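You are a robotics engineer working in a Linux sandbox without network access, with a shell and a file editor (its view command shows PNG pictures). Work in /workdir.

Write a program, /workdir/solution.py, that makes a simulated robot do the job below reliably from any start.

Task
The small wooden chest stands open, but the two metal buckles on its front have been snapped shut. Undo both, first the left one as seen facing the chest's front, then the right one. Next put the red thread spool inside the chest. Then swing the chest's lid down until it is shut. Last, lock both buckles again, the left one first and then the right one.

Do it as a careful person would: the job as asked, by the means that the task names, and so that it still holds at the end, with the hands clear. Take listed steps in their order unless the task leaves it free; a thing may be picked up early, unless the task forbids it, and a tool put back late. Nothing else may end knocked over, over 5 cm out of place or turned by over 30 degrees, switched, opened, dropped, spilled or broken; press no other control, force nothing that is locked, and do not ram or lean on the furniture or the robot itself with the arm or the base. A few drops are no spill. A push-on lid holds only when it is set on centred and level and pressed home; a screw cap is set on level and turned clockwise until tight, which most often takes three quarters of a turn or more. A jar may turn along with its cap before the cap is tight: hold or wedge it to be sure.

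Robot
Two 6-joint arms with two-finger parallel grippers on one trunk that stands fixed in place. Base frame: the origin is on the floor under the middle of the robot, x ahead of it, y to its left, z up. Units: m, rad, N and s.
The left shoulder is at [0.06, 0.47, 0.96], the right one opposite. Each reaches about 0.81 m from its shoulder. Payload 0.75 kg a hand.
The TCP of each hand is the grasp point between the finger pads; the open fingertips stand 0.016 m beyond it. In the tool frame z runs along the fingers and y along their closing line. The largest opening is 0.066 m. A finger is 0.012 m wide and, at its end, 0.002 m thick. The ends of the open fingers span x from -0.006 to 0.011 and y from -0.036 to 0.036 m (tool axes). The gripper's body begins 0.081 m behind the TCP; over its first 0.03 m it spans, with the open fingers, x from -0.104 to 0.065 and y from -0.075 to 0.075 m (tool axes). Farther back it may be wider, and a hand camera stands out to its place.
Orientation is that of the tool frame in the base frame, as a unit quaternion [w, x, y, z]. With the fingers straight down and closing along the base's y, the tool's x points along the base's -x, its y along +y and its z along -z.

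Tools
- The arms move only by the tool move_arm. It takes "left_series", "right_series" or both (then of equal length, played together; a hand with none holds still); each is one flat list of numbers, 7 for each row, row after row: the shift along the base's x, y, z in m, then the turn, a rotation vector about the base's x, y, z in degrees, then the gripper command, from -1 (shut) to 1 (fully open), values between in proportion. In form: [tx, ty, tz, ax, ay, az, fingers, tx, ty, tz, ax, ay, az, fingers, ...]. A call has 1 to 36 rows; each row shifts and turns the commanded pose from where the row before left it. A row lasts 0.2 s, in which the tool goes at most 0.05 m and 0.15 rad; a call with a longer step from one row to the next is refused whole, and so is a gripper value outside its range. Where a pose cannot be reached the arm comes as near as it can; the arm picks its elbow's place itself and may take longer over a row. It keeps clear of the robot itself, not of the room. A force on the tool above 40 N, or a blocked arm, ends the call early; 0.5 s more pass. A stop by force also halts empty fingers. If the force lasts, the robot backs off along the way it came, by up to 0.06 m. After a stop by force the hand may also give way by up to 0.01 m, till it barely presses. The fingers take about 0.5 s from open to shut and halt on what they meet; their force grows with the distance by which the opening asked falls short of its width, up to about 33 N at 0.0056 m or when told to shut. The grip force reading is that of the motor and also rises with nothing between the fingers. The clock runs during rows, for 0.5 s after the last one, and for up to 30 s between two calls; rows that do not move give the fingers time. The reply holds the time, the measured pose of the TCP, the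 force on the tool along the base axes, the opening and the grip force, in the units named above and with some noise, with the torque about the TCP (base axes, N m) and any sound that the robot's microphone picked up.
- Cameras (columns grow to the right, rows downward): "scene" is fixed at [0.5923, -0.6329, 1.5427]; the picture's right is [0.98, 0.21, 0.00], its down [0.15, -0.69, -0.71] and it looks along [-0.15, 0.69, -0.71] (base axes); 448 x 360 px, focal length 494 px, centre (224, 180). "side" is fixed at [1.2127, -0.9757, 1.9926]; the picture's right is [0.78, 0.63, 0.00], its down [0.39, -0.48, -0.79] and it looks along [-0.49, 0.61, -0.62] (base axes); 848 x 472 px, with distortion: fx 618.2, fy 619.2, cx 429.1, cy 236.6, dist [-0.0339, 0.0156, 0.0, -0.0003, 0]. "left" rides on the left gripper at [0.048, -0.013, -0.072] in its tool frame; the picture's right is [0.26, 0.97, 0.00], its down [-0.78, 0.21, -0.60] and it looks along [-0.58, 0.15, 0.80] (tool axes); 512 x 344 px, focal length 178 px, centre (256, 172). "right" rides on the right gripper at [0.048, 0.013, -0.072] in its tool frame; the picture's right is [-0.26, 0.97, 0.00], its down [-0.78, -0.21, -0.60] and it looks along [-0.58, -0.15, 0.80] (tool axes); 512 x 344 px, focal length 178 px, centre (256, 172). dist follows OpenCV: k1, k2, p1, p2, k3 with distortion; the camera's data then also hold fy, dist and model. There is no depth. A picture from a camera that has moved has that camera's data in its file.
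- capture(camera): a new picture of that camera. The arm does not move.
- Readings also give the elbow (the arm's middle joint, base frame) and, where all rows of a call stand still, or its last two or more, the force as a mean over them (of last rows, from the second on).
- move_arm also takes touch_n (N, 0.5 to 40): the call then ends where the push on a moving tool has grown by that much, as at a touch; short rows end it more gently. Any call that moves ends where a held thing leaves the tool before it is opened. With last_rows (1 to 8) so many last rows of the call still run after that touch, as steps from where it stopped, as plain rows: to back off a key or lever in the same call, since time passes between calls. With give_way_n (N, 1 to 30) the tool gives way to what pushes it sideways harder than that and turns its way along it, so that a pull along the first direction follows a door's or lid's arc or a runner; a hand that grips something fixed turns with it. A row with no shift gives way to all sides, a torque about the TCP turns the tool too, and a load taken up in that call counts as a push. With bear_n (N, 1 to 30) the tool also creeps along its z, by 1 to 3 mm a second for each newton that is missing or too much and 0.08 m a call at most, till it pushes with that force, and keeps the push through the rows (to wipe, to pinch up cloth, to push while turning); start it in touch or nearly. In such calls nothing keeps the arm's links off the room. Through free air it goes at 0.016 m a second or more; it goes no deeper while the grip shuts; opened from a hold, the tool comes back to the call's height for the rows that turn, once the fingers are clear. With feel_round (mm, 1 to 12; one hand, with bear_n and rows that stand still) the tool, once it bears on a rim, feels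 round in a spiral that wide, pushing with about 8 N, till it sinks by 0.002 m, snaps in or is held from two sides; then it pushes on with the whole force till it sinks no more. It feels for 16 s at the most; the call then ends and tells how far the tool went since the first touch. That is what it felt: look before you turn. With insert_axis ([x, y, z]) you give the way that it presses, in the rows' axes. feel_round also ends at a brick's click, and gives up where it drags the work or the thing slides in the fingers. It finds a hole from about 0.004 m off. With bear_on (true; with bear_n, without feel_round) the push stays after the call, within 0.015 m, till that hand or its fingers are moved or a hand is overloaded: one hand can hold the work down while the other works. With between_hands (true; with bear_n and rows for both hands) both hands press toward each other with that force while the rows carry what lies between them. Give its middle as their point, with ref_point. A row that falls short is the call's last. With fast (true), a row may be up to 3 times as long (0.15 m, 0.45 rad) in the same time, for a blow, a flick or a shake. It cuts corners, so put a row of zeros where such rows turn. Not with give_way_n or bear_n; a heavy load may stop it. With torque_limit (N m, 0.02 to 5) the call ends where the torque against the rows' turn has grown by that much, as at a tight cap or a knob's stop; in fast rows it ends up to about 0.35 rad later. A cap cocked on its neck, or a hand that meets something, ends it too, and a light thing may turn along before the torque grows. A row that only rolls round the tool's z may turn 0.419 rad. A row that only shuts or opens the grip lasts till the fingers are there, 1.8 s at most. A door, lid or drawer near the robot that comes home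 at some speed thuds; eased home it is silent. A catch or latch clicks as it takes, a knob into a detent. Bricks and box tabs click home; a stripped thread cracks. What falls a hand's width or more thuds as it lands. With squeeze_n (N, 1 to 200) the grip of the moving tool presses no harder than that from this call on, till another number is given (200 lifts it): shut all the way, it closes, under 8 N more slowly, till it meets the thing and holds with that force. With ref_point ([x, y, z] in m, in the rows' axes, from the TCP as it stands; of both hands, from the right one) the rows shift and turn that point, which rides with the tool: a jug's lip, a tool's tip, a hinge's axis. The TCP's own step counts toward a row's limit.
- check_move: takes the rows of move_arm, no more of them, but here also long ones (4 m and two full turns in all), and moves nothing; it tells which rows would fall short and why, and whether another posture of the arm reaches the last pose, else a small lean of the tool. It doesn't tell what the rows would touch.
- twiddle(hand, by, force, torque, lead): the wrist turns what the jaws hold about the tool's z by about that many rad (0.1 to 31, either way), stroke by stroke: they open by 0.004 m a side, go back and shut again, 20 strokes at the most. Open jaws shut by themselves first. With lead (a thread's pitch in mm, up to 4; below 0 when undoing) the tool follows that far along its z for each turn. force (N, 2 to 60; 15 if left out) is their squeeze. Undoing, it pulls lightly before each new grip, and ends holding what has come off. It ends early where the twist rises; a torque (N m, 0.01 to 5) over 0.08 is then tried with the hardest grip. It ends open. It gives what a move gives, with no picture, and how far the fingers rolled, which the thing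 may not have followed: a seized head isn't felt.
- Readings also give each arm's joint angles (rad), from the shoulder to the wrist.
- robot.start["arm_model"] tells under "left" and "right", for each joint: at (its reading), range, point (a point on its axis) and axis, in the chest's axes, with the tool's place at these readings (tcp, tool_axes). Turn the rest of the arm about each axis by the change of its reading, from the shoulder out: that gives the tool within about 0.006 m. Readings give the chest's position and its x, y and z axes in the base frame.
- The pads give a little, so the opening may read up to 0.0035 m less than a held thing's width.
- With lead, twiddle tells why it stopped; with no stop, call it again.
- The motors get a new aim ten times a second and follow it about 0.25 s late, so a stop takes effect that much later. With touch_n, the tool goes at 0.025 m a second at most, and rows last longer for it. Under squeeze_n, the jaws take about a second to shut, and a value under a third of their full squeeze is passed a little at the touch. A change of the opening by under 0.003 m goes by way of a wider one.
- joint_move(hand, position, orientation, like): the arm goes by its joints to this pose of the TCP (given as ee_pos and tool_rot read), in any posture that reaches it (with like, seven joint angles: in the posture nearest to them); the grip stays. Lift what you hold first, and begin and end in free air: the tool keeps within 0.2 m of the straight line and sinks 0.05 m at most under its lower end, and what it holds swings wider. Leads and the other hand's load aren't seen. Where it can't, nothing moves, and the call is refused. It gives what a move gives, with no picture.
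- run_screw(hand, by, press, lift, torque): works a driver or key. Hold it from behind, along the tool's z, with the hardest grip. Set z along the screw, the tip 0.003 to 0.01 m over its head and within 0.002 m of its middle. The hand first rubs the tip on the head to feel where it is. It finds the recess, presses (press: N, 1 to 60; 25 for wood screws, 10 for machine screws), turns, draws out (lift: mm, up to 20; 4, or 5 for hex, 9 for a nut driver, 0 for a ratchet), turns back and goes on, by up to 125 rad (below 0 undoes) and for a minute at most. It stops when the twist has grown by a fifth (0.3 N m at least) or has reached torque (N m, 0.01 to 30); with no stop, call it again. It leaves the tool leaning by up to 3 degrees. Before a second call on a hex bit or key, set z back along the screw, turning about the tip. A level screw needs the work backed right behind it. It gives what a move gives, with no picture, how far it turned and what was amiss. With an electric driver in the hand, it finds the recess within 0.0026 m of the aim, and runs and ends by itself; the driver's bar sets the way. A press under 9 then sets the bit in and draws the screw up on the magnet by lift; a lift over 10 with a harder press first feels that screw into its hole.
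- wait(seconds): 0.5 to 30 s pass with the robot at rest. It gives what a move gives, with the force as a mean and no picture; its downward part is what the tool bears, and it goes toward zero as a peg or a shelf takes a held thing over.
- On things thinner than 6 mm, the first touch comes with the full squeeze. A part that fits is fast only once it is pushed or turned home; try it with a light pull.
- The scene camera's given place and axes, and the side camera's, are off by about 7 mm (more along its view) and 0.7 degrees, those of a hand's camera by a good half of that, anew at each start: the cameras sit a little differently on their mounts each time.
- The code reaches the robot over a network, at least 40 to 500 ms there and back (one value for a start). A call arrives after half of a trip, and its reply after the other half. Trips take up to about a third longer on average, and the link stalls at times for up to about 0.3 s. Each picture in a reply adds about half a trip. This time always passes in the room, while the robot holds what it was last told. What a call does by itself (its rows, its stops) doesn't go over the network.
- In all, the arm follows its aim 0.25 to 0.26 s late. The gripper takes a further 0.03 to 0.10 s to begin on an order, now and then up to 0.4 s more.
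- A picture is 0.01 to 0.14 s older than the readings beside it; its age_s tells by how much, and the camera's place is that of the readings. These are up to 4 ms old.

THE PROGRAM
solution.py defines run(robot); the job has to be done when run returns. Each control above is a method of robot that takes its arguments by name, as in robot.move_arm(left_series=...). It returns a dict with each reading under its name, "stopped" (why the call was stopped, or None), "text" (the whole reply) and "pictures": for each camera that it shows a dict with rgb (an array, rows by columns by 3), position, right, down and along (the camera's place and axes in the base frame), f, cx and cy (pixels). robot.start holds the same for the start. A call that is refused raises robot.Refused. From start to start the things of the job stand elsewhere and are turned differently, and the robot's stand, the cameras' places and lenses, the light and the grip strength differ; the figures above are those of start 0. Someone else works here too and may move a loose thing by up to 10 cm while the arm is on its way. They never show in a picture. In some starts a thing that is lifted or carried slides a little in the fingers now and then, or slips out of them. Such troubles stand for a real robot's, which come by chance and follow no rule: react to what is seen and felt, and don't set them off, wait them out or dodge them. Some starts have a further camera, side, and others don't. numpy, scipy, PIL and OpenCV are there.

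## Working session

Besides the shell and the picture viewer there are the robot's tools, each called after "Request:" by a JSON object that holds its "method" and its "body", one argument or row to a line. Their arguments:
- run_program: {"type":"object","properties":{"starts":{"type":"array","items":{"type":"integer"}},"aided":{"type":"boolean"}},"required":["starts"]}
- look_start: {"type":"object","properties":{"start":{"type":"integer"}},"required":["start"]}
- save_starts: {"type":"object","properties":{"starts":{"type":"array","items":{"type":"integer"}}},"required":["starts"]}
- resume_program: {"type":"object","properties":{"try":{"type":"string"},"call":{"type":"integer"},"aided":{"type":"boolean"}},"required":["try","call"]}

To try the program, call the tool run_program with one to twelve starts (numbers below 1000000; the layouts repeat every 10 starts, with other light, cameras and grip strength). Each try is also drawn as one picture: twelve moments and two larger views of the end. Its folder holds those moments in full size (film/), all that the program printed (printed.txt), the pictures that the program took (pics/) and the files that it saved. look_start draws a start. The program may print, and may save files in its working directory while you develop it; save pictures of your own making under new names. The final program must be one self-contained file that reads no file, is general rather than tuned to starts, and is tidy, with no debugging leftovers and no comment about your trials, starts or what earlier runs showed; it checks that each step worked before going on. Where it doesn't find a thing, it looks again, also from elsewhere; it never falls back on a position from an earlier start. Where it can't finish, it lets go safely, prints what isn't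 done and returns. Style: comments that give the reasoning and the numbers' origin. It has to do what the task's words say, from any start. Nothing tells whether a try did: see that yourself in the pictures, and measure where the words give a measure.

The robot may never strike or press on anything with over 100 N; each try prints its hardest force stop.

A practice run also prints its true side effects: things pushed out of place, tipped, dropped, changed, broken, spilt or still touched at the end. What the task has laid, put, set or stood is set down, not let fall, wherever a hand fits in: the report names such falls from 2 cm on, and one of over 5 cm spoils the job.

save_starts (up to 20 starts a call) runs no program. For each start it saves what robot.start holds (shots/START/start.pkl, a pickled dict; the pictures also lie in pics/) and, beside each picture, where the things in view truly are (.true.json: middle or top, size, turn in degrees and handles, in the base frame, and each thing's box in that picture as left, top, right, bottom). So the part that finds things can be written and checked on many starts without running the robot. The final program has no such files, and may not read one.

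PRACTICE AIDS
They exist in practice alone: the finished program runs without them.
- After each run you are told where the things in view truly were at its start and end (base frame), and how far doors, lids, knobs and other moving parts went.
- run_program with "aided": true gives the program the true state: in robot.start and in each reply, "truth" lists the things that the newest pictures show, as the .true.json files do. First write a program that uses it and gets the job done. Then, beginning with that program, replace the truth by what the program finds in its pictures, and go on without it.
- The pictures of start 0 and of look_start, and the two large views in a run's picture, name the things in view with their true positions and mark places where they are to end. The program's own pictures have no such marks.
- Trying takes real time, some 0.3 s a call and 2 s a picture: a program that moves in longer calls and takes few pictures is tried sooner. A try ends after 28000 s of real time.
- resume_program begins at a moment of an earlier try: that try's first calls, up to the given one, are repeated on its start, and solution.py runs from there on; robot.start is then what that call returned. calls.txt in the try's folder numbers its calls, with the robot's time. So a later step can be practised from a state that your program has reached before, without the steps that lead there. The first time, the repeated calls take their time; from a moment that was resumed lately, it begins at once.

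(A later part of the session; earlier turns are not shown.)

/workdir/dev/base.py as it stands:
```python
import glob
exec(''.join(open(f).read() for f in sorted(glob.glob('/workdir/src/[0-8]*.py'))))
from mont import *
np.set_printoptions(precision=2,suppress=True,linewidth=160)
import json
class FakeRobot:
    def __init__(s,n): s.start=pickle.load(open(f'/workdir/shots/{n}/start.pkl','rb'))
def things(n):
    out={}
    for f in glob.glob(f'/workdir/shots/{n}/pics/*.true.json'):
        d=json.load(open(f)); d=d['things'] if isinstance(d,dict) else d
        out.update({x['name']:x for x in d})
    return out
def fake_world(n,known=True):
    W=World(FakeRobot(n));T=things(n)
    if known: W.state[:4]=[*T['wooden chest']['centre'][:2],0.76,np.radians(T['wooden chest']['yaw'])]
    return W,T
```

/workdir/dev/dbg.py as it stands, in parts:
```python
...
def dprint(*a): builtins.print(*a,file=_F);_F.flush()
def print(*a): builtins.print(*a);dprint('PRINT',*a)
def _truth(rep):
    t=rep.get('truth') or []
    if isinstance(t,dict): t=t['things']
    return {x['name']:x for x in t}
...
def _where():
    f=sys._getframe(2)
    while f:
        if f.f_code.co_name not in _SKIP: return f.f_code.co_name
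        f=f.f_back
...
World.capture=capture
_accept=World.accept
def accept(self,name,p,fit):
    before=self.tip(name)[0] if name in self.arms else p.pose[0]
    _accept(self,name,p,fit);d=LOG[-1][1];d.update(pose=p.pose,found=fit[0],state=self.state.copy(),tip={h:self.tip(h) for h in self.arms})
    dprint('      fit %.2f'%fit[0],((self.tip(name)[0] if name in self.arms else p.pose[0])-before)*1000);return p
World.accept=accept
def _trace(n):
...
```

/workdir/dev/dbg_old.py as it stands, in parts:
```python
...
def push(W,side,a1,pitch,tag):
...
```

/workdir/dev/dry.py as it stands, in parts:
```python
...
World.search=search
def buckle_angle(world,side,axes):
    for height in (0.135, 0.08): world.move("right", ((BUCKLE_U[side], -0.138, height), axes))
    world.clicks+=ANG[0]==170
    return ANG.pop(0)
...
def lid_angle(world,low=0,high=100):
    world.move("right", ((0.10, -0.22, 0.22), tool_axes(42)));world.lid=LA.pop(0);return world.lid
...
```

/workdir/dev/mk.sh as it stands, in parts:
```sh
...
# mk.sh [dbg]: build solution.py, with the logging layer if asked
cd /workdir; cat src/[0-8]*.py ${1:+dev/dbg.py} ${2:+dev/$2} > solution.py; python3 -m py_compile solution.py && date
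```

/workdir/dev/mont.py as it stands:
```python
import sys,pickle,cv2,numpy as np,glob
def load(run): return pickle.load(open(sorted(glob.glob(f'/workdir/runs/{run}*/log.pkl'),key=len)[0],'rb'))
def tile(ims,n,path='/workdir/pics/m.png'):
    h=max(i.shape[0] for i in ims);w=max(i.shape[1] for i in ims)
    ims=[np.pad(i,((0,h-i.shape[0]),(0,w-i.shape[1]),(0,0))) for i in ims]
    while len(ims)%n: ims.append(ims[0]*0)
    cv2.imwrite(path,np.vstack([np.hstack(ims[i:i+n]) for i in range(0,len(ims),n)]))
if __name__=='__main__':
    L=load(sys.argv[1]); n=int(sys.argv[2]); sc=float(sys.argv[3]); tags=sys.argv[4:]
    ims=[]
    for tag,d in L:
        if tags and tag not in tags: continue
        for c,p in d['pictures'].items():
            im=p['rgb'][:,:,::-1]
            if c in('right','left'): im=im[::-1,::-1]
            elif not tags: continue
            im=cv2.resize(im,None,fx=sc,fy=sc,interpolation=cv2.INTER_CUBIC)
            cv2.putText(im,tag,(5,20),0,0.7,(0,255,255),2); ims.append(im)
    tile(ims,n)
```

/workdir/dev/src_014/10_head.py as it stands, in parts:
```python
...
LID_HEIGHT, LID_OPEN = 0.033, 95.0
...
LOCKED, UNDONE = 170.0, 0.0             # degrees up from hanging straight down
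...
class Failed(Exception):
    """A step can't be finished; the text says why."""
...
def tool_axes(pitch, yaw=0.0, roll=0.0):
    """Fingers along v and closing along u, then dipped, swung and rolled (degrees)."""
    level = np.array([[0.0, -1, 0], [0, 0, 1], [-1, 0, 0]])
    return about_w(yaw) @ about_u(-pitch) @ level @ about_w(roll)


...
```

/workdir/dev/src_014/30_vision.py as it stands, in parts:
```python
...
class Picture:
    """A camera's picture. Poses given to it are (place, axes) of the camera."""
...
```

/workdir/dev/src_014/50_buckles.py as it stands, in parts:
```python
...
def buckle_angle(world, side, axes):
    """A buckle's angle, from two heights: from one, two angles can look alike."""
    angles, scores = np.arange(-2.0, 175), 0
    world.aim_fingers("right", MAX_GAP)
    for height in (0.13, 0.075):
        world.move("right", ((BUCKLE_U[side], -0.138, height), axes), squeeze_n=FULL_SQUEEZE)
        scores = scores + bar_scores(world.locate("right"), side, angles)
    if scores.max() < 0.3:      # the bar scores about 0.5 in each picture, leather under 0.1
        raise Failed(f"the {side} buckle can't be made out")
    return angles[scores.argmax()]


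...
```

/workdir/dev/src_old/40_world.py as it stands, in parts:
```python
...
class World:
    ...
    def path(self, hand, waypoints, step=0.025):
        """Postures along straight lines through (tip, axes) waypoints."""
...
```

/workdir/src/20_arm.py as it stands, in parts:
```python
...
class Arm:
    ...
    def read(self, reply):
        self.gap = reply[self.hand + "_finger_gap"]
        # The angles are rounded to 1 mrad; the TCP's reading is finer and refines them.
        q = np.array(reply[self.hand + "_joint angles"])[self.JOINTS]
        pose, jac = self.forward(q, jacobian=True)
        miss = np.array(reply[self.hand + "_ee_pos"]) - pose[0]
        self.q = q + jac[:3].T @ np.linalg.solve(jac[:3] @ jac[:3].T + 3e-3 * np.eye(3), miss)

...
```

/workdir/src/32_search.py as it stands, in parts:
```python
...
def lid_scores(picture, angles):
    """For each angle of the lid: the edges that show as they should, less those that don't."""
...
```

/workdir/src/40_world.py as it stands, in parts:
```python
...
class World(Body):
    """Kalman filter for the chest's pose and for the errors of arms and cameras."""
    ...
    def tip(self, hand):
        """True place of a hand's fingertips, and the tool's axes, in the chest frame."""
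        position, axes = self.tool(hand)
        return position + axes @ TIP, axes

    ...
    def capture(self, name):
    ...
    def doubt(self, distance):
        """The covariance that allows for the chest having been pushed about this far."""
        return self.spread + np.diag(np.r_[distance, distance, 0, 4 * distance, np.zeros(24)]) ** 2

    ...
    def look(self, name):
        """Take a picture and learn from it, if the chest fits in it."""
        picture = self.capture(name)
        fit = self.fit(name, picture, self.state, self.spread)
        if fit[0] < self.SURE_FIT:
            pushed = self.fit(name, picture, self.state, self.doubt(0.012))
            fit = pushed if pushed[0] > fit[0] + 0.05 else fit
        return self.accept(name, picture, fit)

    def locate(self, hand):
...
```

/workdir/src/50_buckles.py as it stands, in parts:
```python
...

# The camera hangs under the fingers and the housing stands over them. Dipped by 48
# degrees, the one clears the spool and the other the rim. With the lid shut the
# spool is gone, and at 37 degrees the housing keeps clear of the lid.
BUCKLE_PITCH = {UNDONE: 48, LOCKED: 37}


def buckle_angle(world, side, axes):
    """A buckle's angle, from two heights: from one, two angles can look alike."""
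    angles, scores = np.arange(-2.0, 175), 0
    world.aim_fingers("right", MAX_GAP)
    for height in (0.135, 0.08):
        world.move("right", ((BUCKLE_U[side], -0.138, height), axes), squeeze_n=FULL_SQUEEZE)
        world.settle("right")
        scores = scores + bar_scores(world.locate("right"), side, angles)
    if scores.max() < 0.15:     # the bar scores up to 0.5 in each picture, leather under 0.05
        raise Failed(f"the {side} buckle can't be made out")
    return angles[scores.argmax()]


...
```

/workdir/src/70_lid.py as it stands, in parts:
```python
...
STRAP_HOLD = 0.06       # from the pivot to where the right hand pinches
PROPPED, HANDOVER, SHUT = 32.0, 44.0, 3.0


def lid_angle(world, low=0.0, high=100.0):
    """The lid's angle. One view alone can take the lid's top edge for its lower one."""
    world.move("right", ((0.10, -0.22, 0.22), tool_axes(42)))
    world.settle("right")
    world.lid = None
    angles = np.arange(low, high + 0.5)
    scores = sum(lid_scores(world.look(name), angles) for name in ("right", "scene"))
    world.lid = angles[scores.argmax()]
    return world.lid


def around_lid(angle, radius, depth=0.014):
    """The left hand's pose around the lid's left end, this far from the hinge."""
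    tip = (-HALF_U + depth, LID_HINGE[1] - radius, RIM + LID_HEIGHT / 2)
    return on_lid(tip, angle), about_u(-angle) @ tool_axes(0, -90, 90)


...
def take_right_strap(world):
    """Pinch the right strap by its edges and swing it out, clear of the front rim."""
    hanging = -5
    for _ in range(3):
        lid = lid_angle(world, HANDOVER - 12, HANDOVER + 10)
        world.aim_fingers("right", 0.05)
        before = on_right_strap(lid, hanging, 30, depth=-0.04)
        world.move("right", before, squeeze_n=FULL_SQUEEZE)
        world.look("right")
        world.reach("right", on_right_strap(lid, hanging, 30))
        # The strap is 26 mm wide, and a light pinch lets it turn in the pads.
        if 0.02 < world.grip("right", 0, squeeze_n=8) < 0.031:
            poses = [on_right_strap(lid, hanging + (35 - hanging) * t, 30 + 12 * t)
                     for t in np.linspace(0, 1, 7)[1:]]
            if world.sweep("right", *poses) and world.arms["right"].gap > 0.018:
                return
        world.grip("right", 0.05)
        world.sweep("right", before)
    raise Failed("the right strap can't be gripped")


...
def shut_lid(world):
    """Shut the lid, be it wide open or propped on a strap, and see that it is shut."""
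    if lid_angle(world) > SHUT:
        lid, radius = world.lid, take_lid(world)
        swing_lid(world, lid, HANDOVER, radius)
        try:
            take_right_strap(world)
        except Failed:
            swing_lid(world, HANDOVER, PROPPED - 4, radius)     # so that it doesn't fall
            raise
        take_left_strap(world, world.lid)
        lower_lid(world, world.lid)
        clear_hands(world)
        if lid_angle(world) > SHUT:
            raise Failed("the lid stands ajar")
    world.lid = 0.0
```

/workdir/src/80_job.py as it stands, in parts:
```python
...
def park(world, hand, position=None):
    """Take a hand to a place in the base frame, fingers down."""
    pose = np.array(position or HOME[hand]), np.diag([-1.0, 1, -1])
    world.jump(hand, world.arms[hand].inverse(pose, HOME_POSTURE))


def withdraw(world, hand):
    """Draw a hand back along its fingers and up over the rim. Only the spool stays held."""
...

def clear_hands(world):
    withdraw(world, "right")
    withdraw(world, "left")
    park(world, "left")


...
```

```bash
cd /workdir; export OMP_NUM_THREADS=1; cat dev/ov.py; grep -E '^[0-9]|fit|= |FAILED' runs/016_start9/dbg.txt | sed -n '/lid_angle \[\] [0-9]\.0/,$p' | sed 's/C(0.5.*//' | cut -c1-130 | paste -sd' ' | sed 's/      fit/ fit/g; s/ \([0-9]* c[0-9]* t\)/\n\1/g' | cut -c1-220
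```

```text
# overlay of fitted model: ov.py RUN ncols scale tags
from base import *
import sys
L=dict(load(sys.argv[1]));n=int(sys.argv[2]);sc=float(sys.argv[3]);ims=[]
for tag in sys.argv[4:]:
    d=L[tag];c=list(d['pictures'])[0];p=Picture(d['pictures'][c]);p.covered=d['covered']
    im=cv2.resize(p.rgb[:,:,::-1],None,fx=sc,fy=sc,interpolation=cv2.INTER_CUBIC)
    for a,b,_ in chest_shape(d['lid']).pieces(p,d['pose'],12):
        x=(p.project(d['pose'],[(a+b)/2])[0]+0.5)*sc-0.5;cv2.circle(im,tuple(np.round(x).astype(int).tolist()),1,(0,255,0),-1)
    if c in('right','left'): im=im[::-1,::-1].copy()
    cv2.putText(im,'%s %.2f'%(tag,d['found']),(5,20),0,0.7,(0,255,255),2);ims.append(im)
tile(ims,n)
  = lid_angle [] 0.0
31 c114 t193 buckle_angle right tip [-168.3 -138.1  134.2] gap 66.1 | L=-0 LB=6 LLS=-1 RB=6 RLS=-4   fit 0.69 [ 33.5 -10.9   0.2]
32 c116 t195 buckle_angle right tip [-167.3 -137.9   81.8] gap 66.1 | L=-0 LB=6 LLS=-1 RB=6 RLS=-4   fit 0.79 [-24.8   1.3  -1.3]   = buckle_angle ['left'] 23.0
33 c118 t197 line_up right tip [-166.8 -112.5   49.3] gap 50.0 | L=-0 LB=6 LLS=-1 RB=6 RLS=-4   fit 0.87 [-0.2  0.3  0.4]   = pull_loop ['left', 23.0, 118.0] None
34 c124 t206 buckle_angle right tip [-167.8 -137.5  139.4] gap 65.6 | L=-0 LB=0 LLS=-1 RB=6 RLS=-4   fit 0.79 [-0.6 -2.6  1.4]
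35 c126 t208 buckle_angle right tip [-166.8 -139.4   80. ] gap 65.6 | L=-0 LB=0 LLS=-1 RB=6 RLS=-4   fit 0.78 [ 0.8  0.7 -1.1]   = buckle_angle ['left'] 3.0
36 c128 t210 line_up right tip [-165.8 -106.4   47.5] gap 49.8 | L=-0 LB=0 LLS=-1 RB=6 RLS=-4   fit 0.81 [-0.3  0.4  0.7]   = pull_loop ['left', 3.0, 118.0] None
37 c135 t221 buckle_angle right tip [-167.7 -138.4  137.5] gap 66.0 | L=-0 LB=122 LLS=-1 RB=6 RLS=-4   fit 0.80 [-0.2 -1.1  0.8]
38 c137 t223 buckle_angle right tip [-167.1 -137.4   80.9] gap 66.0 | L=-0 LB=122 LLS=-1 RB=6 RLS=-4   fit 0.79 [ 0.4  0.4 -1.1]   = buckle_angle ['left'] 120.0
39 c139 t224 line_up right tip [-167.6 -128.1   66.9] gap 50.1 | L=-0 LB=122 LLS=-1 RB=6 RLS=-4   fit 0.83 [0.2 0.7 0.7]   = push_loop ['left', 120.0, 172.0] None
40 c145 t232 buckle_angle right tip [-166.3 -139.4  139.7] gap 65.9 | L=-0 LB=170 LLS=0 RB=6 RLS=-4   fit 0.75 [ 0.2 -0.4  0. ]
41 c147 t234 buckle_angle right tip [-166.5 -140.5   80.4] gap 65.9 | L=-0 LB=170 LLS=0 RB=6 RLS=-4   fit 0.83 [-0.6  0.5 -0. ]   = buckle_angle ['left'] 168.0
42 c151 t242 buckle_angle right tip [ 166.6 -138.5  134.3] gap 65.9 | L=-0 LB=170 LLS=0 RB=6 RLS=-4   fit 0.81 [ 1.   9.4 -1. ]
43 c153 t244 buckle_angle right tip [ 167.5 -138.7   79. ] gap 65.9 | L=-0 LB=170 LLS=0 RB=6 RLS=-4   fit 0.80 [-1.7 -5.3 -0.4]   = buckle_angle ['right'] 18.0
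44 c155 t246 line_up right tip [ 165.9 -110.9   49. ] gap 49.7 | L=-0 LB=170 LLS=0 RB=6 RLS=-4   fit 0.81 [-0.7 -0.8 -0.7]   = pull_loop ['right', 18.0, 118.0] None
45 c163 t258 buckle_angle right tip [ 165.4 -138.5  141.1] gap 65.9 | L=-0 LB=170 LLS=0 RB=40 RLS=-4   fit 0.72 [0.9 7.2 0.9]
46 c165 t260 buckle_angle right tip [ 165.  -137.4   79.1] gap 65.9 | L=-0 LB=170 LLS=0 RB=40 RLS=-4   fit 0.80 [-0.1 -6.6 -0.3]   = buckle_angle ['right'] 2.0
47 c167 t262 line_up right tip [ 165.1 -105.4   46.3] gap 49.9 | L=-0 LB=170 LLS=0 RB=40 RLS=-4   fit 0.79 [-1.2 -0.7 -1. ]   = pull_loop ['right', 2.0, 118.0] None
48 c174 t274 buckle_angle right tip [ 165.1 -138.9  136. ] gap 65.8 | L=-0 LB=170 LLS=-0 RB=134 RLS=-3   fit 0.72 [ 4.7 12.9  1.5]
49 c176 t276 buckle_angle right tip [ 167.  -139.8   79.6] gap 65.8 | L=-0 LB=170 LLS=-0 RB=134 RLS=-3   fit 0.82 [-1.3 -5.4 -0.3]    FAILED the right buckle can't be made out ['run', 'persist', 'swing_buckle', 'g', 'buc
50 c183 t285 persist right tip [ -48.4 -193.   206.4] gap 65.8 | L=-0 LB=170 LLS=-0 RB=134 RLS=-3   fit 0.79 [ 4.2 -1.4  0.2]
51 c186 t290 buckle_angle right tip [ 165.8 -138.9  135.1] gap 65.8 | L=-0 LB=170 LLS=-0 RB=134 RLS=-3   fit 0.77 [0.3 8.  0.2]
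52 c188 t291 buckle_angle right tip [ 167.2 -138.6   81.1] gap 65.8 | L=-0 LB=170 LLS=-0 RB=134 RLS=-3   fit 0.78 [-2.4 -5.7 -0.2]    FAILED the right buckle can't be made out ['run', 'persist', 'swing_buckle', 'g', 'buc
53 c195 t300 persist right tip [ -48.6 -192.9  205.5] gap 65.8 | L=-0 LB=170 LLS=-0 RB=134 RLS=-3   fit 0.78 [-0.2 -2.7 -0.2]
54 c198 t305 buckle_angle right tip [ 165.6 -138.8  133.3] gap 65.8 | L=-0 LB=170 LLS=-0 RB=134 RLS=-3   fit 0.78 [3.8 7.9 0.3]
55 c200 t307 buckle_angle right tip [ 166.2 -139.6   79.1] gap 65.8 | L=-0 LB=170 LLS=-0 RB=134 RLS=-3   fit 0.80 [-2.9 -5.8 -0.7]    FAILED the right buckle can't be made out ['run', 'persist', 'swing_buckle', 'g', 'buc
56 c207 t316 persist right tip [ -49.  -193.1  206. ] gap 65.8 | L=-0 LB=170 LLS=-0 RB=134 RLS=-3   fit 0.80 [-0.9 -2.2 -0.1]
57 c210 t321 buckle_angle right tip [ 165.5 -138.7  133.7] gap 65.8 | L=-0 LB=170 LLS=-0 RB=134 RLS=-3   fit 0.78 [4.5 8.1 0.9]
58 c212 t323 buckle_angle right tip [ 166.6 -138.    80.7] gap 65.8 | L=-0 LB=170 LLS=-0 RB=134 RLS=-3   fit 0.80 [-2.7 -5.8 -0.6]   = buckle_angle ['right'] 131.0
59 c214 t324 line_up right tip [ 165.9 -127.4   68.2] gap 50.3 | L=-0 LB=170 LLS=-0 RB=134 RLS=-3   fit 0.81 [-0.6 -1.1 -0.6]   = push_loop ['right', 131.0, 172.0] None
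60 c220 t332 buckle_angle right tip [ 165.6 -136.3  136.1] gap 65.4 | L=-0 LB=170 LLS=-0 RB=170 RLS=-0   fit 0.75 [2.8 6.2 0.8]
61 c222 t334 buckle_angle right tip [ 166.2 -138.8   79.4] gap 65.4 | L=-0 LB=170 LLS=-0 RB=170 RLS=-0   fit 0.83 [-2.7 -5.6 -0.5]   = buckle_angle ['right'] 161.0
```

```bash
cd /workdir/dev; export OMP_NUM_THREADS=1; python3 ov.py 016_start9 2 1.3 31 32 48 49
```

```text
(no output)
```

View /workdir/pics/m.png

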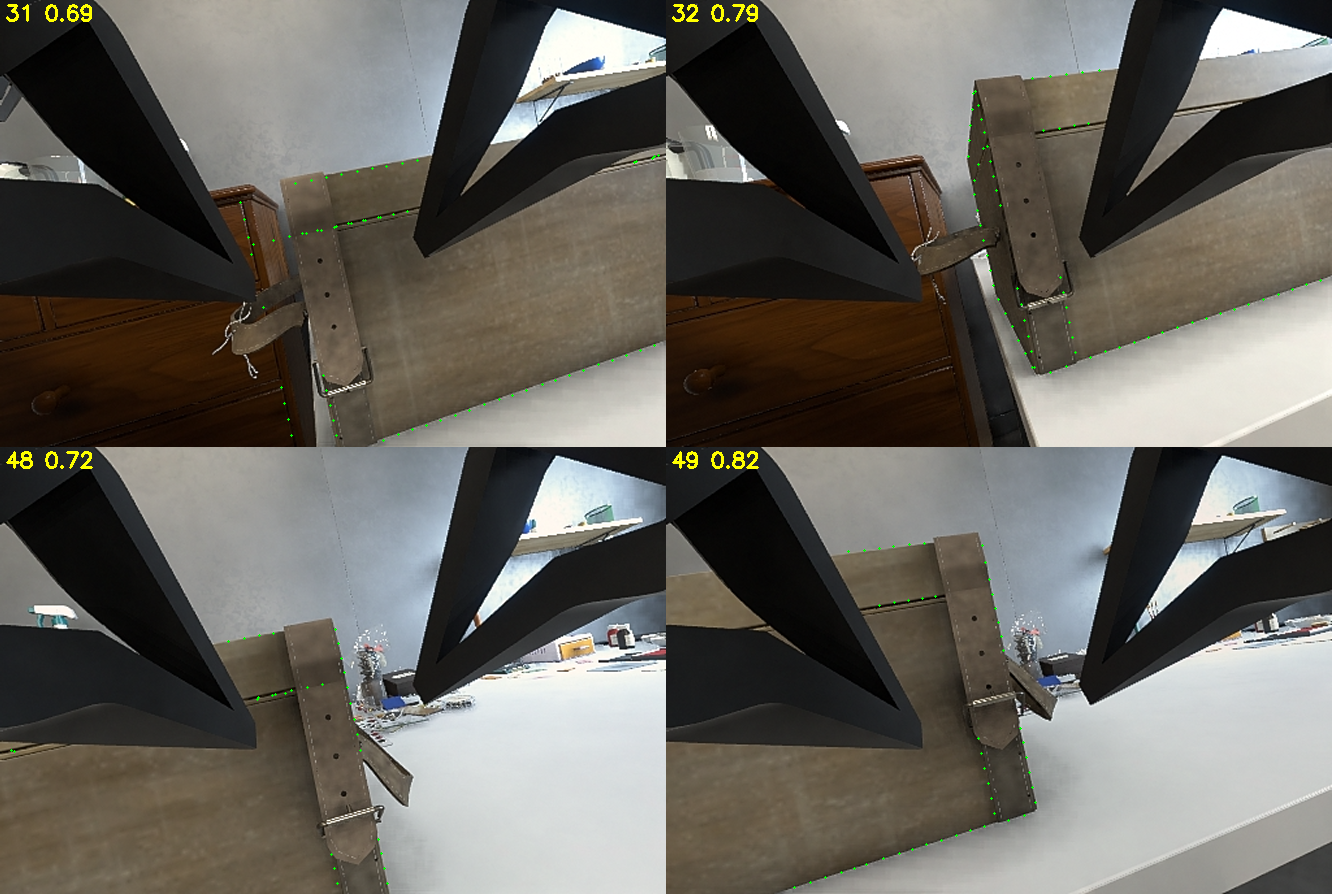

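```bash
cd /workdir; export OMP_NUM_THREADS=1; sed -n '/take_lid left/,/FAILED/p' runs/016_start8/dbg.txt | head -52 | sed 's/C(0.[0-9].*//; s/| dq.*F /F /' | cut -c1-170; for s in 2 4 8 9 12; do echo $s; grep -E 'thud|lower_lid r' runs/016_start$s/dbg.txt | sed 's/| dq.*F /F /'| cut -c1-150; done
```

```text
24 c78 t111 take_lid left tip [-299.1    1.7  292.7] gap 66.2 | L=95 LB=3 LLS=88 RB=1 RLS=88 
      fit 0.86 [-0.6 -2.6  3.9]
   > c80 take_lid l to [-208.   109.   210.7] miss [0.2 0.9 1.4] F [-9  1  7] gap 66.2
25 c81 t116 take_lid left tip [-207.8  109.9  212.1] gap 66.2 | L=95 LB=3 LLS=88 RB=1 RLS=88 
      fit 0.83 [4.7 8.5 2.5]
   > c82 take_lid l to [-167.   109.   210.7] miss [1.1 0.8 1.1] F [-10   4   3] gap 66.2
   > c84 swing_lid l to [-167.    60.9  208.3] miss [-0.4 -1.8 -2.2] F [ 1 -1  8] gap 39.9
   > c85 lid_angle r to [ 100. -220.  220.] miss [-0.7 -1.1  8.4] F [13  8  2] gap 59.5
26 c86 t123 lid_angle right tip [  99.3 -221.1  228.4] gap 59.5 | L=28 LB=3 LLS=46 RB=1 RLS=59 
      fit 0.84 [-22.2 -11.    0.2]
27 c87 t123 lid_angle scene | L=28 LB=3 LLS=46 RB=1 RLS=59 
      fit 0.66 [-0.3  0.6 -0.4]
  = lid_angle [32.0, 54.0] 32.0
   > c88 take_right_strap r to [173.4 -93.6 201.1] miss [1.4 0.  0.4] F [-14  -5   3] gap 49.7
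28 c89 t127 take_right_strap right tip [174.8 -93.6 201.5] gap 49.7 | L=28 LB=3 LLS=46 RB=1 RLS=59 
      fit 0.62 [ 1.  -2.4 -1.5]
   > c90 take_right_strap r to [173.4 -50.3 176.1] miss [ 0.3 -0.5 -0.9] F [-12  -8   5] gap 49.7
      pinch at [174.1 -49.2 176.3] gap 0.1
   > c93 take_right_strap r to [173.4 -93.6 201.1] miss [-1.3  1.7  4.8] F [14 10 -6] gap 50.2
   > c94 lid_angle r to [ 100. -220.  220.] miss [0.3 1.2 6.4] F [13  8 -2] gap 50.2
29 c95 t138 lid_angle right tip [ 100.3 -218.8  226.4] gap 50.2 | L=28 LB=3 LLS=46 RB=1 RLS=59 
      fit 0.82 [-0.4  1.3  1.4]
30 c96 t138 lid_angle scene | L=28 LB=3 LLS=46 RB=1 RLS=59 
      fit 0.66 [ 0.4  0.4 -0.3]
  = lid_angle [32.0, 54.0] 32.0
   > c97 take_right_strap r to [173.4 -93.6 201.1] miss [ 0.  -0.7 -0.6] F [-13  -6   4] gap 50.2
31 c98 t142 take_right_strap right tip [173.4 -94.2 200.5] gap 50.2 | L=28 LB=3 LLS=46 RB=1 RLS=59 
      fit 0.63 [ 0.3 -1.5 -0.7]
   > c99 take_right_strap r to [173.4 -50.3 176.1] miss [-0.2 -0.4 -0.8] F [-13  -8   4] gap 50.2
      pinch at [173.1 -48.4 176.7] gap 0.0
   > c102 take_right_strap r to [173.4 -93.6 201.1] miss [-0.2  0.8  5.3] F [14  8 -6] gap 50.0
   > c103 lid_angle r to [ 100. -220.  220.] miss [ 1.5 -0.1  6.5] F [12  9 -2] gap 50.0
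32 c104 t153 lid_angle right tip [ 101.5 -220.1  226.5] gap 50.0 | L=28 LB=3 LLS=46 RB=1 RLS=59 
      fit 0.81 [-0.   1.4  1.5]
33 c105 t153 lid_angle scene | L=28 LB=3 LLS=46 RB=1 RLS=59 
      fit 0.66 [ 0.3  0.3 -0.3]
  = lid_angle [32.0, 54.0] 32.0
   > c106 take_right_strap r to [173.4 -93.6 201.1] miss [-1.2 -1.   0.2] F [-14  -6   4] gap 50.0
34 c107 t157 take_right_strap right tip [172.2 -94.6 201.3] gap 50.0 | L=28 LB=3 LLS=46 RB=1 RLS=59 
      fit 0.62 [ 0.4 -1.3 -1.3]
   > c108 take_right_strap r to [173.4 -50.3 176.1] miss [ 1.4  0.5 -0.1] F [-13  -8   5] gap 50.0
      pinch at [174.9 -49.  175.7] gap 0.0
   > c111 take_right_strap r to [173.4 -93.6 201.1] miss [1.  1.1 4.4] F [15  8 -4] gap 50.1
   FAILED the right strap can't be gripped ['run', 'run', 'persist', 'shut_lid', 'take_right_strap']
38 c124 t190 take_lid left tip [-298.6    0.6  292.4] gap 66.0 | L=28 LB=3 LLS=46 RB=1 RLS=60 
      fit 0.83 [-2.6  1.4 -5.7]
   > c126 take_lid l to [-208.    34.7  195.4] miss [ 0.4 -0.   2.9] F [-6  7  9] gap 66.0
39 c127 t195 take_lid left tip [-207.6   34.6  198.4] gap 66.0 | L=28 LB=3 LLS=46 RB=1 RLS=60 
      fit 0.81 [-3.9  3.6 -0.1]
   > c128 take_lid l to [-167.    34.7  195.4] miss [ 0.1 -0.6  2.5] F [-8  7  5] gap 66.0
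   > c129 take_lid l to [-167.    34.7  195.4] miss [ 1.1 -0.5  0.6] F [-9  4  9] gap 66.0
   > c131 swing_lid l to [-167.    57.1  212.1] miss [ 0.7 -3.  -2. ] F [ -3  -2 -16] gap 40.4
2
   > c98 lower_lid r to [165.3 -96.5 173.6] miss [-2.7  0.1 -7.4] F [28 12 -4] gap 24.8
   > c99 lower_lid r to [ 163.9 -105.5  129.1] miss [-2.  -0.8 -4.5] F [5 2 5] gap 25.2
   > c100 lower_lid r to [ 163.3 -106.1  106.1] miss [-1.4 -1.3 -3.3] F [5 3 5] gap 25.4
   ! 102 move_arm lower_lid t 179.6 ['heard: thud']
   > c102 lower_lid r to [ 162.4 -103.8   79.8] miss [ 0.4  4.9 11.1] F [-12  -3   8] gap 25.0
4
   > c99 lower_lid r to [165.3 -96.5 173.6] miss [-3.3  0.2 -7.6] F [23 11 -4] gap 24.3
   > c100 lower_lid r to [ 163.9 -105.5  129.1] miss [-3.2 -0.1 -4.1] F [3 2 3] gap 25.1
   > c101 lower_lid r to [ 163.3 -106.1  106.1] miss [-3.2 -0.6 -4.1] F [1 2 4] gap 25.4
   ! 103 move_arm lower_lid t 153.9 ['heard: thud']
   > c103 lower_lid r to [ 162.4 -103.8   79.8] miss [-1.7  2.7  8.3] F [-4  0 10] gap 24.6
8
   > c146 lower_lid r to [165.3 -96.5 173.6] miss [-1.8 -0.9 -1.5] F [2 2 6] gap 23.9
   > c147 lower_lid r to [ 163.9 -105.5  129.1] miss [ 0.2 -1.  -1. ] F [4 2 4] gap 24.0
   > c148 lower_lid r to [ 163.3 -106.1  106.1] miss [ 0.2 -1.  -1.8] F [3 1 3] gap 24.3
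   > c150 lower_lid r to [ 162.4 -103.8   79.8] miss [ 1.4 -0.2  7. ] F [-5 -3  9] gap 24.4
9
   > c98 lower_lid r to [165.3 -96.5 173.6] miss [-2.1 -0.2 -3.6] F [24  8 -5] gap 24.4
   > c99 lower_lid r to [ 163.9 -105.5  129.1] miss [-2.1 -0.2 -3.1] F [2 2 5] gap 24.9
   > c100 lower_lid r to [ 163.3 -106.1  106.1] miss [-2.5 -0.6 -2.3] F [6 2 4] gap 25.0
   ! 102 move_arm lower_lid t 168.6 ['heard: thud']
   > c102 lower_lid r to [ 162.4 -103.8   79.8] miss [-1.4  0.9  7.9] F [-5  0 10] gap 25.1
12
   > c98 lower_lid r to [165.3 -96.5 173.6] miss [-2.1  0.4 -7.4] F [26 11 -4] gap 24.1
   > c99 lower_lid r to [ 163.9 -105.5  129.1] miss [-1.6 -0.9 -3.6] F [6 4 5] gap 25.1
   > c100 lower_lid r to [ 163.3 -106.1  106.1] miss [-0.8 -0.8 -2.2] F [7 3 4] gap 25.0
   > c102 lower_lid r to [ 162.4 -103.8   79.8] miss [1.1 4.  9.1] F [-16  -5   8] gap 24.6
```

```bash
cd /workdir/dev; export OMP_NUM_THREADS=1; python3 ov.py 016_start8 2 1.3 24 25 39 27; python3 - <<'E'
from base import *
L=dict(load('016_start8'))
for t in ('22','23','24','25','26','27','38','39'):
    d=L[t];print(t,d['where'],d['state'][:4]*[1000,1000,1000,57.3],'R',d['state'][4:10]*1000,'L',d['state'][10:16]*1000,d['truth']['wooden chest']['centre'])
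E
```

```text
22 lid_angle [501.49  42.   761.51 -45.06] R [ 15.07  -6.5    0.74 -47.13 -26.63  50.34] L [0. 0. 0. 0. 0. 0.] [0.495, 0.042, 0.833]
23 lid_angle [500.21  43.7  761.3  -44.91] R [ 18.41  -4.7   -0.58 -47.19 -26.97  50.68] L [0. 0. 0. 0. 0. 0.] [0.495, 0.042, 0.833]
24 take_lid [498.32  44.72 761.57 -44.71] R [ 21.19  -6.61   0.68 -47.07 -26.45  50.27] L [-10.07 -12.68  -2.91  37.92  12.13   5.63] [0.495, 0.042, 0.833]
25 take_lid [485.39  46.71 761.52 -47.46] R [ 19.04  -6.02   0.21 -47.17 -26.53  50.58] L [-25.68 -10.46 -11.32  52.58  11.58 -15.1 ] [0.495, 0.042, 0.833]
26 lid_angle [495.35  46.55 761.37 -44.49] R [ 26.86  -4.01  -3.56 -47.89 -22.54  49.35] L [-17.36 -14.51 -16.3   51.65  21.65  -9.01] [0.495, 0.042, 0.833]
27 lid_angle [496.1   46.42 761.63 -44.58] R [ 25.97  -3.78  -4.94 -48.29 -21.33  50.13] L [-17.1  -14.58 -19.25  52.81  24.7   -7.92] [0.495, 0.042, 0.833]
38 take_lid [497.76  45.13 761.43 -44.39] R [ 19.44  -0.11 -10.93 -39.45 -13.28  35.28] L [-23.23 -15.33  -4.33  54.43  23.26  -5.88] [0.496, 0.041, 0.833]
39 take_lid [498.3   43.43 761.68 -44.37] R [ 16.46  -3.62  -8.25 -38.64 -12.44  32.87] L [-28.18 -12.81   3.32  60.7    7.74  -3.32] [0.496, 0.041, 0.833]
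```

View /workdir/pics/m.png

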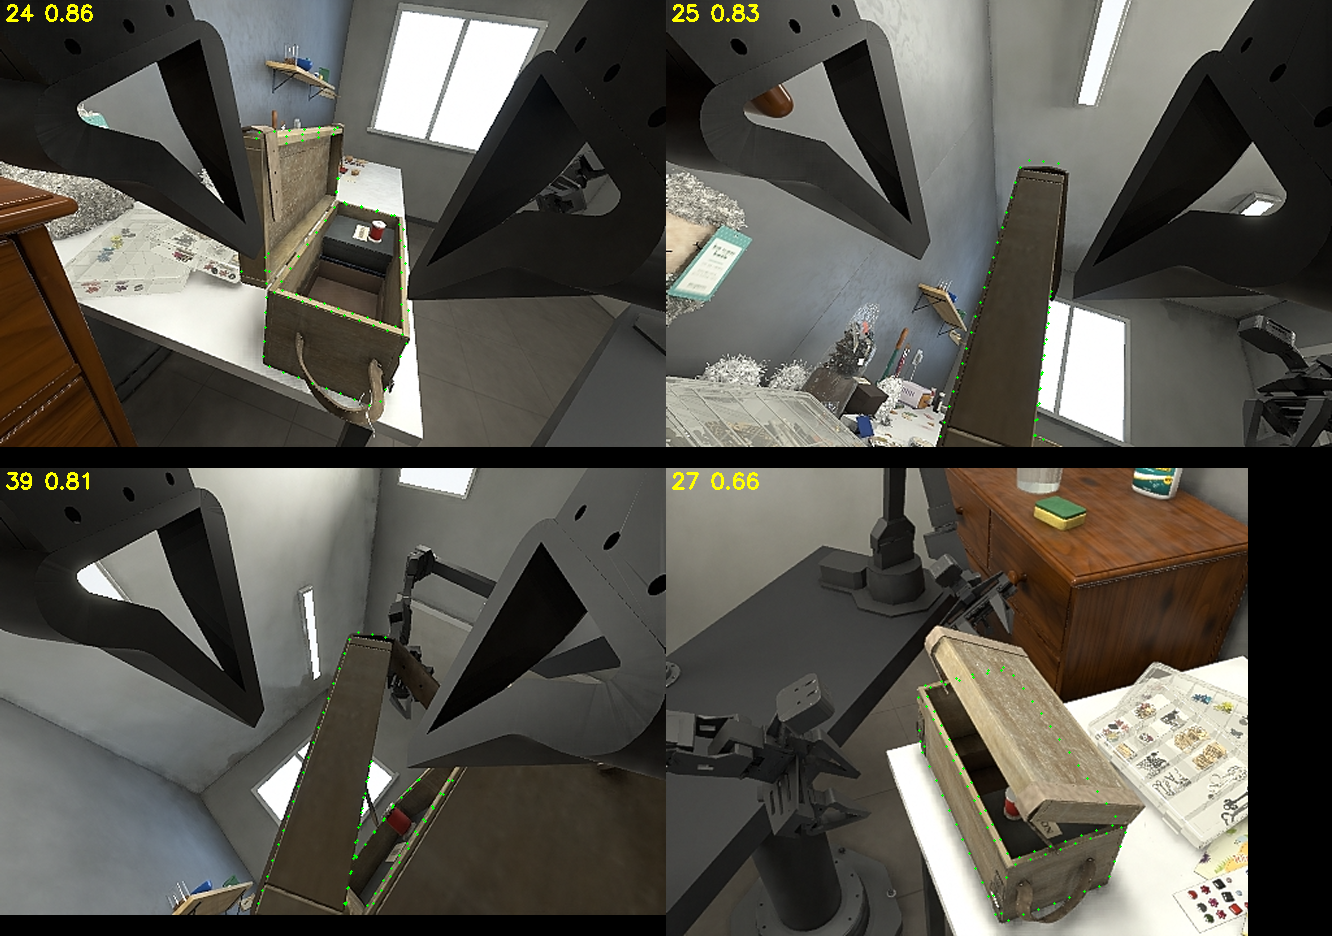

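```bash
cd /workdir; export OMP_NUM_THREADS=1
cat > dev/ed.py <<'E'
def sub(f,a,b,n=1):
    f='/workdir/'+f;s=open(f).read(); assert s.count(a)==n or (n==0 and a in s),(f,a,s.count(a)); open(f,'w').write(s.replace(a,b))
def between(f,a,b,new):
    f='/workdir/'+f;s=open(f).read();i=s.index(a);j=s.index(b,i) if b else len(s);open(f,'w').write(s[:i]+new+s[j:])
E
cd dev; python3 - <<'E'
from ed import *
f='src/50_buckles.py'
between(f,'# The camera hangs','    angles, scores','''# The camera hangs under the fingers and the housing stands over them. Dipped by 48
# degrees, the one clears the spool and the other the rim. With the lid shut the
# spool is gone, and at 37 degrees the housing keeps clear of the lid.
BUCKLE_PITCH = {UNDONE: 48, LOCKED: 37}


def buckle_angle(world, side):
    """A buckle's angle, from two heights: from one, two angles can look alike."""
    axes = tool_axes(48)        # steep enough to have the chest's lower edge in view
''')
sub(f,'(0.135, 0.08)','(0.13, 0.075)')
sub(f,'buckle_angle(world, side, axes)','buckle_angle(world, side)')
f='src/40_world.py'
sub(f,'''        if fit[0] < self.SURE_FIT:
            pushed = self.fit(name, picture, self.state, self.doubt(0.012))
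            fit = pushed if pushed[0] > fit[0] + 0.05 else fit
''','''        if fit[0] < self.SURE_FIT:
            # More freedom always fits a little better, so only a clear gain shows a push.
            pushed = self.fit(name, picture, self.state, self.doubt(0.012))
            fit = pushed if pushed[0] > fit[0] + 0.15 else fit
''')
f='src/70_lid.py'
sub(f,'depth=0.014','depth=0.019')
sub(f,'def lid_angle(world, low=0.0, high=100.0):','def lid_angle(world):')
sub(f,'''    angles = np.arange(low, high + 0.5)
''','''    angles = np.arange(0, LID_OPEN + 1)
''')
sub(f,'''    world.lid = angles[scores.argmax()]
    return world.lid
''','''    angle = angles[scores.argmax()]
    # It is seen to within 3 degrees; past its balance at 74 it rests on its stop.
    world.lid = 0.0 if angle <= 3 else LID_OPEN if angle > 85 else angle
    return world.lid
''')
sub(f,'PROPPED, HANDOVER, SHUT = 32.0, 44.0, 3.0','PROPPED, HANDOVER = 32.0, 44.0')
sub(f,'''        lid = lid_angle(world, HANDOVER - 12, HANDOVER + 10)
''','''        lid = lid_angle(world)
        if not PROPPED + 2 < lid < HANDOVER + 12:
            raise Failed("the lid hasn't followed the left hand")
''')
sub(f,'lid_angle(world) > SHUT','lid_angle(world) > 0',2)
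sub(f,'''        clear_hands(world)
        if lid_angle(world) > 0:
            raise Failed("the lid stands ajar")
    world.lid = 0.0
''','''        clear_hands(world)
        world.spread = world.doubt(0.003)
        if lid_angle(world) > 0:
            raise Failed("the lid stands ajar")
''')
f='src/80_job.py'
sub(f,'''    withdraw(world, "right")
    withdraw(world, "left")
    park(world, "left")
''','''    for hand in ("right", "left"):
        if world.tip(hand)[0][2] < 0.3:     # higher up, it is in free air already
            withdraw(world, hand)
    park(world, "left")
''')
sub('dev/dry.py','def buckle_angle(world,side,axes):','def buckle_angle(world,side):\n    axes=tool_axes(48)')
sub('dev/dry.py','(0.135, 0.08)','(0.13, 0.075)')
sub('dev/dbg.py','''_accept=World.accept''','''_fit=World.fit
def fit(self,*a):
    r=_fit(self,*a);self.scores=getattr(self,'scores',[])+['%.2f'%r[0]];return r
World.fit=fit
_accept=World.accept''')
sub('dev/dbg.py',"*1000);return p\nWorld.accept","*1000,*(self.scores if len(self.scores)==2 else []));self.scores=[];return p\nWorld.accept")
E
cat > la.py <<'E'
from base import *
import sys,os
A=np.arange(0,96.);out=[]
for r in sorted(sum([glob.glob('/workdir/runs/%s_*'%x) for x in sys.argv[1:]],[])):
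    L=[(t,d) for t,d in load(os.path.basename(r)) if d['where']=='lid_angle']
    for (t1,a),(t2,b) in zip(L[::2],L[1::2]):
        sc=[]
        for d in (a,b):
            c=list(d['pictures'])[0];p=Picture(d['pictures'][c]);p.pose=d['pose'];p.covered=d['covered'];sc.append(lid_scores(p,A))
        s=sc[0]+sc[1];i=s.argmax();out.append('%.0f:%d(%.0f)'%(a['truth']['chest lid']['now'],A[i],s[i]-s[np.abs(A-A[i])>5].max()))
print(' '.join(sorted(out)))
E
python3 la.py 014 016
cat > x2.py <<'E'


_sweep=World.sweep
def sweep(self,hand,*wp,step=0.025,**o):
    if _where()=='lower_lid' and hand=='right':
        start=self.tip(hand)[0];self.capture('scene');dprint('   TRUE',{k:v['now'] for k,v in _truth(self.last).items() if 'lid' in k and 'now' in v})
        for t in np.linspace(0,1,9)[1:]:
            _sweep(self,hand,(start+(wp[0][0]-start)*t,wp[0][1]),step=step);self.capture('scene');dprint('   TRUE',{k:v['now'] for k,v in _truth(self.last).items() if 'lid' in k and 'now' in v})
        raise KeyError
    if _where()=='lower_lid': self.capture('scene');dprint('   TRUE',{k:v['now'] for k,v in _truth(self.last).items() if 'lid' in k and 'now' in v})
    return _sweep(self,hand,*wp,step=step,**o)
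World.sweep=sweep
E
python3 dry.py | cut -c1-50 | head -4; cd ..; dev/mk.sh dbg x2.py
```

```text
-0:0(14) -0:0(15) -0:0(17) -0:0(17) -0:0(19) -0:0(24) -0:0(25) -0:0(28) -0:1(15) -0:1(19) -0:1(20) -0:1(6) -0:2(14) -0:2(16) 28:29(14) 28:29(15) 28:29(16) 28:29(17) 40:41(15) 40:42(21) 42:42(18) 42:43(16) 42:43(19) 42:44(15) 43:43(14) 44:44(15) 44:46(18) 45:45(15) 45:47(16) 46:47(16) 46:47(21) 49:50(15) 50:51(32) 95:94(10) 95:94(12) 95:94(17) 95:95(18) 95:95(20)
The job is done.
0 167s r:swing_buckle e1.46 w0.21 l0.49 | r:stow_s
The job is done.
1 167s r:swing_buckle e1.21 w0.20 l0.37 | r:stow_s
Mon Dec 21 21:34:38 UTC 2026
```

Request:
{"method": "run_program", "body": {
  "starts": [2,9],
  "aided": true
}}

```text
start 2: the program ran to its end; ended at 229 s after 138 calls; force stops 0; side effects: none; picture: runs/017_start2/film.png
truly, at the start (base frame, m): left chest buckle middle [0.415, 0.063, 0.842], turned to 170.0 degrees (shut 170.0, open 0.0); right chest buckle middle [0.651, -0.172, 0.842], turned to 170.0 degrees (shut 170.0, open 0.0); thread spool middle [0.519, -0.078, 0.781], turned -67.0 degrees; wooden chest middle [0.598, 0.012, 0.833], turned -45.0 degrees; chest lid middle [0.683, 0.097, 0.992], turned to 95.0 degrees (shut 0.0, open 95.0); sponge middle [0.459, 0.545, 1.029]; water jug middle [0.346, 0.714, 1.085], turned 155.0 degrees; top right pine drawer middle [0.525, 0.592, 0.872], slid to 0.0 (shut 0.0, open 0.3); left lid strap middle [0.552, 0.195, 1.039], turned to 88.0 degrees (shut 0.0, open -100.0); kettle switch middle [0.227, 0.881, 1.051], turned to 0.0 degrees (shut 0.0, open 14.0); spray bottle trigger middle [0.582, 0.801, 1.238], turned to -0.0 degrees (shut 0.0, open 20.0); spray bottle middle [0.615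, 0.785, 1.148], turned -25.0 degrees
truly, at the end (base frame, m): left chest buckle middle [0.418, 0.065, 0.81], turned to 0.8 degrees (shut 170.0, open 0.0); right chest buckle middle [0.653, -0.171, 0.81], turned to 2.9 degrees (shut 170.0, open 0.0); thread spool middle [0.639, -0.071, 0.893], turned -79.0 degrees; wooden chest middle [0.6, 0.011, 0.833], turned -45.0 degrees; chest lid middle [0.6, 0.012, 0.932], turned to -0.0 degrees (shut 0.0, open 95.0); right lid strap middle [0.65, -0.172, 0.861], turned to -4.0 degrees (shut 0.0, open -100.0); notions box lid middle [0.676, -0.064, 0.863], turned -45.0 degrees; right chest handle middle [0.727, -0.152, 0.829], turned to -50.0 degrees (shut -50.0, open 78.0); sponge middle [0.459, 0.545, 1.029]; water jug middle [0.346, 0.714, 1.085], turned 155.0 degrees; notions box middle [0.582, 0.03, 0.793], turned -45.0 degrees; left lid strap middle [0.417, 0.064, 0.861], turned to -2.3 degrees (shut 0.0, open -100.0); charm organiser right clip middle [0.823, 0.033, 0.788], turned to -0.0 degrees (shut 0.0, open 100.0); top right pine drawer middle [0.525, 0.592, 0.872], slid to 0.0 (shut 0.0, open 0.3); wooden typewriter shape middle [0.722, 0.15, 0.791], turned -23.0 degrees; filigree panel middle [0.769, 0.135, 0.785], turned -35.0 degrees
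truly, parts that move: left chest buckle turns from 170 (shut) to 0 (open) degrees: 170 at the start, 0.4 to 170 on the way, 0.8 at the end; right chest buckle turns from 170 (shut) to 0 (open) degrees: 170 at the start, 2.9 to 170 on the way, 2.9 at the end; chest lid turns from 0 (shut) to 95 (open) degrees: 95 at the start, -0 to 95 on the way, -0 at the end; top right pine drawer slides from 0 (shut) to 300 (open) mm: 0 at the start, 0 to 0 on the way, 0 at the end; left lid strap turns from 0 (shut) to -100 (open) degrees: 88 at the start, -32 to 88.4 on the way, -2.3 at the end; kettle switch turns from 0 (shut) to 14 (open) degrees: 0 at the start, 0 to 0 on the way, 0 at the end; spray bottle trigger turns from 0 (shut) to 20 (open) degrees: -0 at the start, -0 to -0 on the way, -0 at the end; left chest handle turns from -50 (shut) to 78 (open) degrees: -0.2 at the start, -2.1 to -0.2 on the way, -2.1 at the end
EXC KeyError()

start 9: the program ran to its end; ended at 194 s after 125 calls; force stops 0; side effects: none; picture: runs/017_start9/film.png
truly, at the start (base frame, m): left chest buckle middle [0.382, 0.023, 0.842], turned to 170.0 degrees (shut 170.0, open 0.0); right chest buckle middle [0.617, -0.212, 0.842], turned to 170.0 degrees (shut 170.0, open 0.0); thread spool middle [0.419, -0.071, 0.781], turned 122.0 degrees; wooden chest middle [0.565, -0.028, 0.833], turned -45.0 degrees; chest lid middle [0.65, 0.056, 0.992], turned to 95.0 degrees (shut 0.0, open 95.0); sponge middle [0.459, 0.545, 1.029]; water jug middle [0.346, 0.714, 1.085], turned 155.0 degrees; top right pine drawer middle [0.525, 0.592, 0.872], slid to 0.0 (shut 0.0, open 0.3); left lid strap middle [0.52, 0.154, 1.039], turned to 88.0 degrees (shut 0.0,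 open -100.0); kettle switch middle [0.227, 0.881, 1.051], turned to 0.0 degrees (shut 0.0, open 14.0); spray bottle trigger middle [0.582, 0.801, 1.238], turned to -0.0 degrees (shut 0.0, open 20.0); spray bottle middle [0.615, 0.785, 1.148], turned -25.0 degrees
truly, at the end (base frame, m): left chest buckle middle [0.384, 0.025, 0.81], turned to 3.7 degrees (shut 170.0, open 0.0); right chest buckle middle [0.618, -0.212, 0.81], turned to 6.0 degrees (shut 170.0, open 0.0); thread spool middle [0.608, -0.111, 0.893], turned 131.0 degrees; wooden chest middle [0.566, -0.029, 0.833], turned -45.0 degrees; chest lid middle [0.567, -0.028, 0.932], turned to -0.0 degrees (shut 0.0, open 95.0); right lid strap middle [0.616, -0.213, 0.861], turned to -5.9 degrees (shut 0.0, open -100.0); notions box lid middle [0.642, -0.104, 0.863], turned -45.0 degrees; right chest handle middle [0.693, -0.192, 0.829], turned to -50.0 degrees (shut -50.0, open 78.0); sponge middle [0.459, 0.545, 1.029]; water jug middle [0.346, 0.714, 1.085], turned 155.0 degrees; notions box middle [0.549, -0.01, 0.793], turned -45.0 degrees; left lid strap middle [0.385, 0.026, 0.861], turned to 0.5 degrees (shut 0.0, open -100.0); top right pine drawer middle [0.525, 0.592, 0.872], slid to 0.0 (shut 0.0, open 0.3); charm organiser right clip middle [0.823, 0.033, 0.788], turned to -0.0 degrees (shut 0.0, open 100.0); charm organiser left clip middle [0.692, 0.124, 0.801], turned to -0.0 degrees (shut 0.0, open 100.0); left chest handle middle [0.392, 0.11, 0.844], turned to -1.8 degrees (shut -50.0, open 78.0)
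truly, parts that move: left chest buckle turns from 170 (shut) to 0 (open) degrees: 170 at the start, 3.7 to 170 on the way, 3.7 at the end; right chest buckle turns from 170 (shut) to 0 (open) degrees: 170 at the start, 6 to 170 on the way, 6 at the end; chest lid turns from 0 (shut) to 95 (open) degrees: 95 at the start, -0 to 95 on the way, -0 at the end; top right pine drawer slides from 0 (shut) to 300 (open) mm: 0 at the start, 0 to 0 on the way, 0 at the end; left lid strap turns from 0 (shut) to -100 (open) degrees: 88 at the start, -35.1 to 88.5 on the way, 0.5 at the end; kettle switch turns from 0 (shut) to 14 (open) degrees: 0 at the start, 0 to 0 on the way, 0 at the end; spray bottle trigger turns from 0 (shut) to 20 (open) degrees: -0 at the start, -0 to -0 on the way, -0 at the end; left chest handle turns from -50 (shut) to 78 (open) degrees: -0.2 at the start, -1.8 to -0.2 on the way, -1.8 at the end
EXC KeyError()
```

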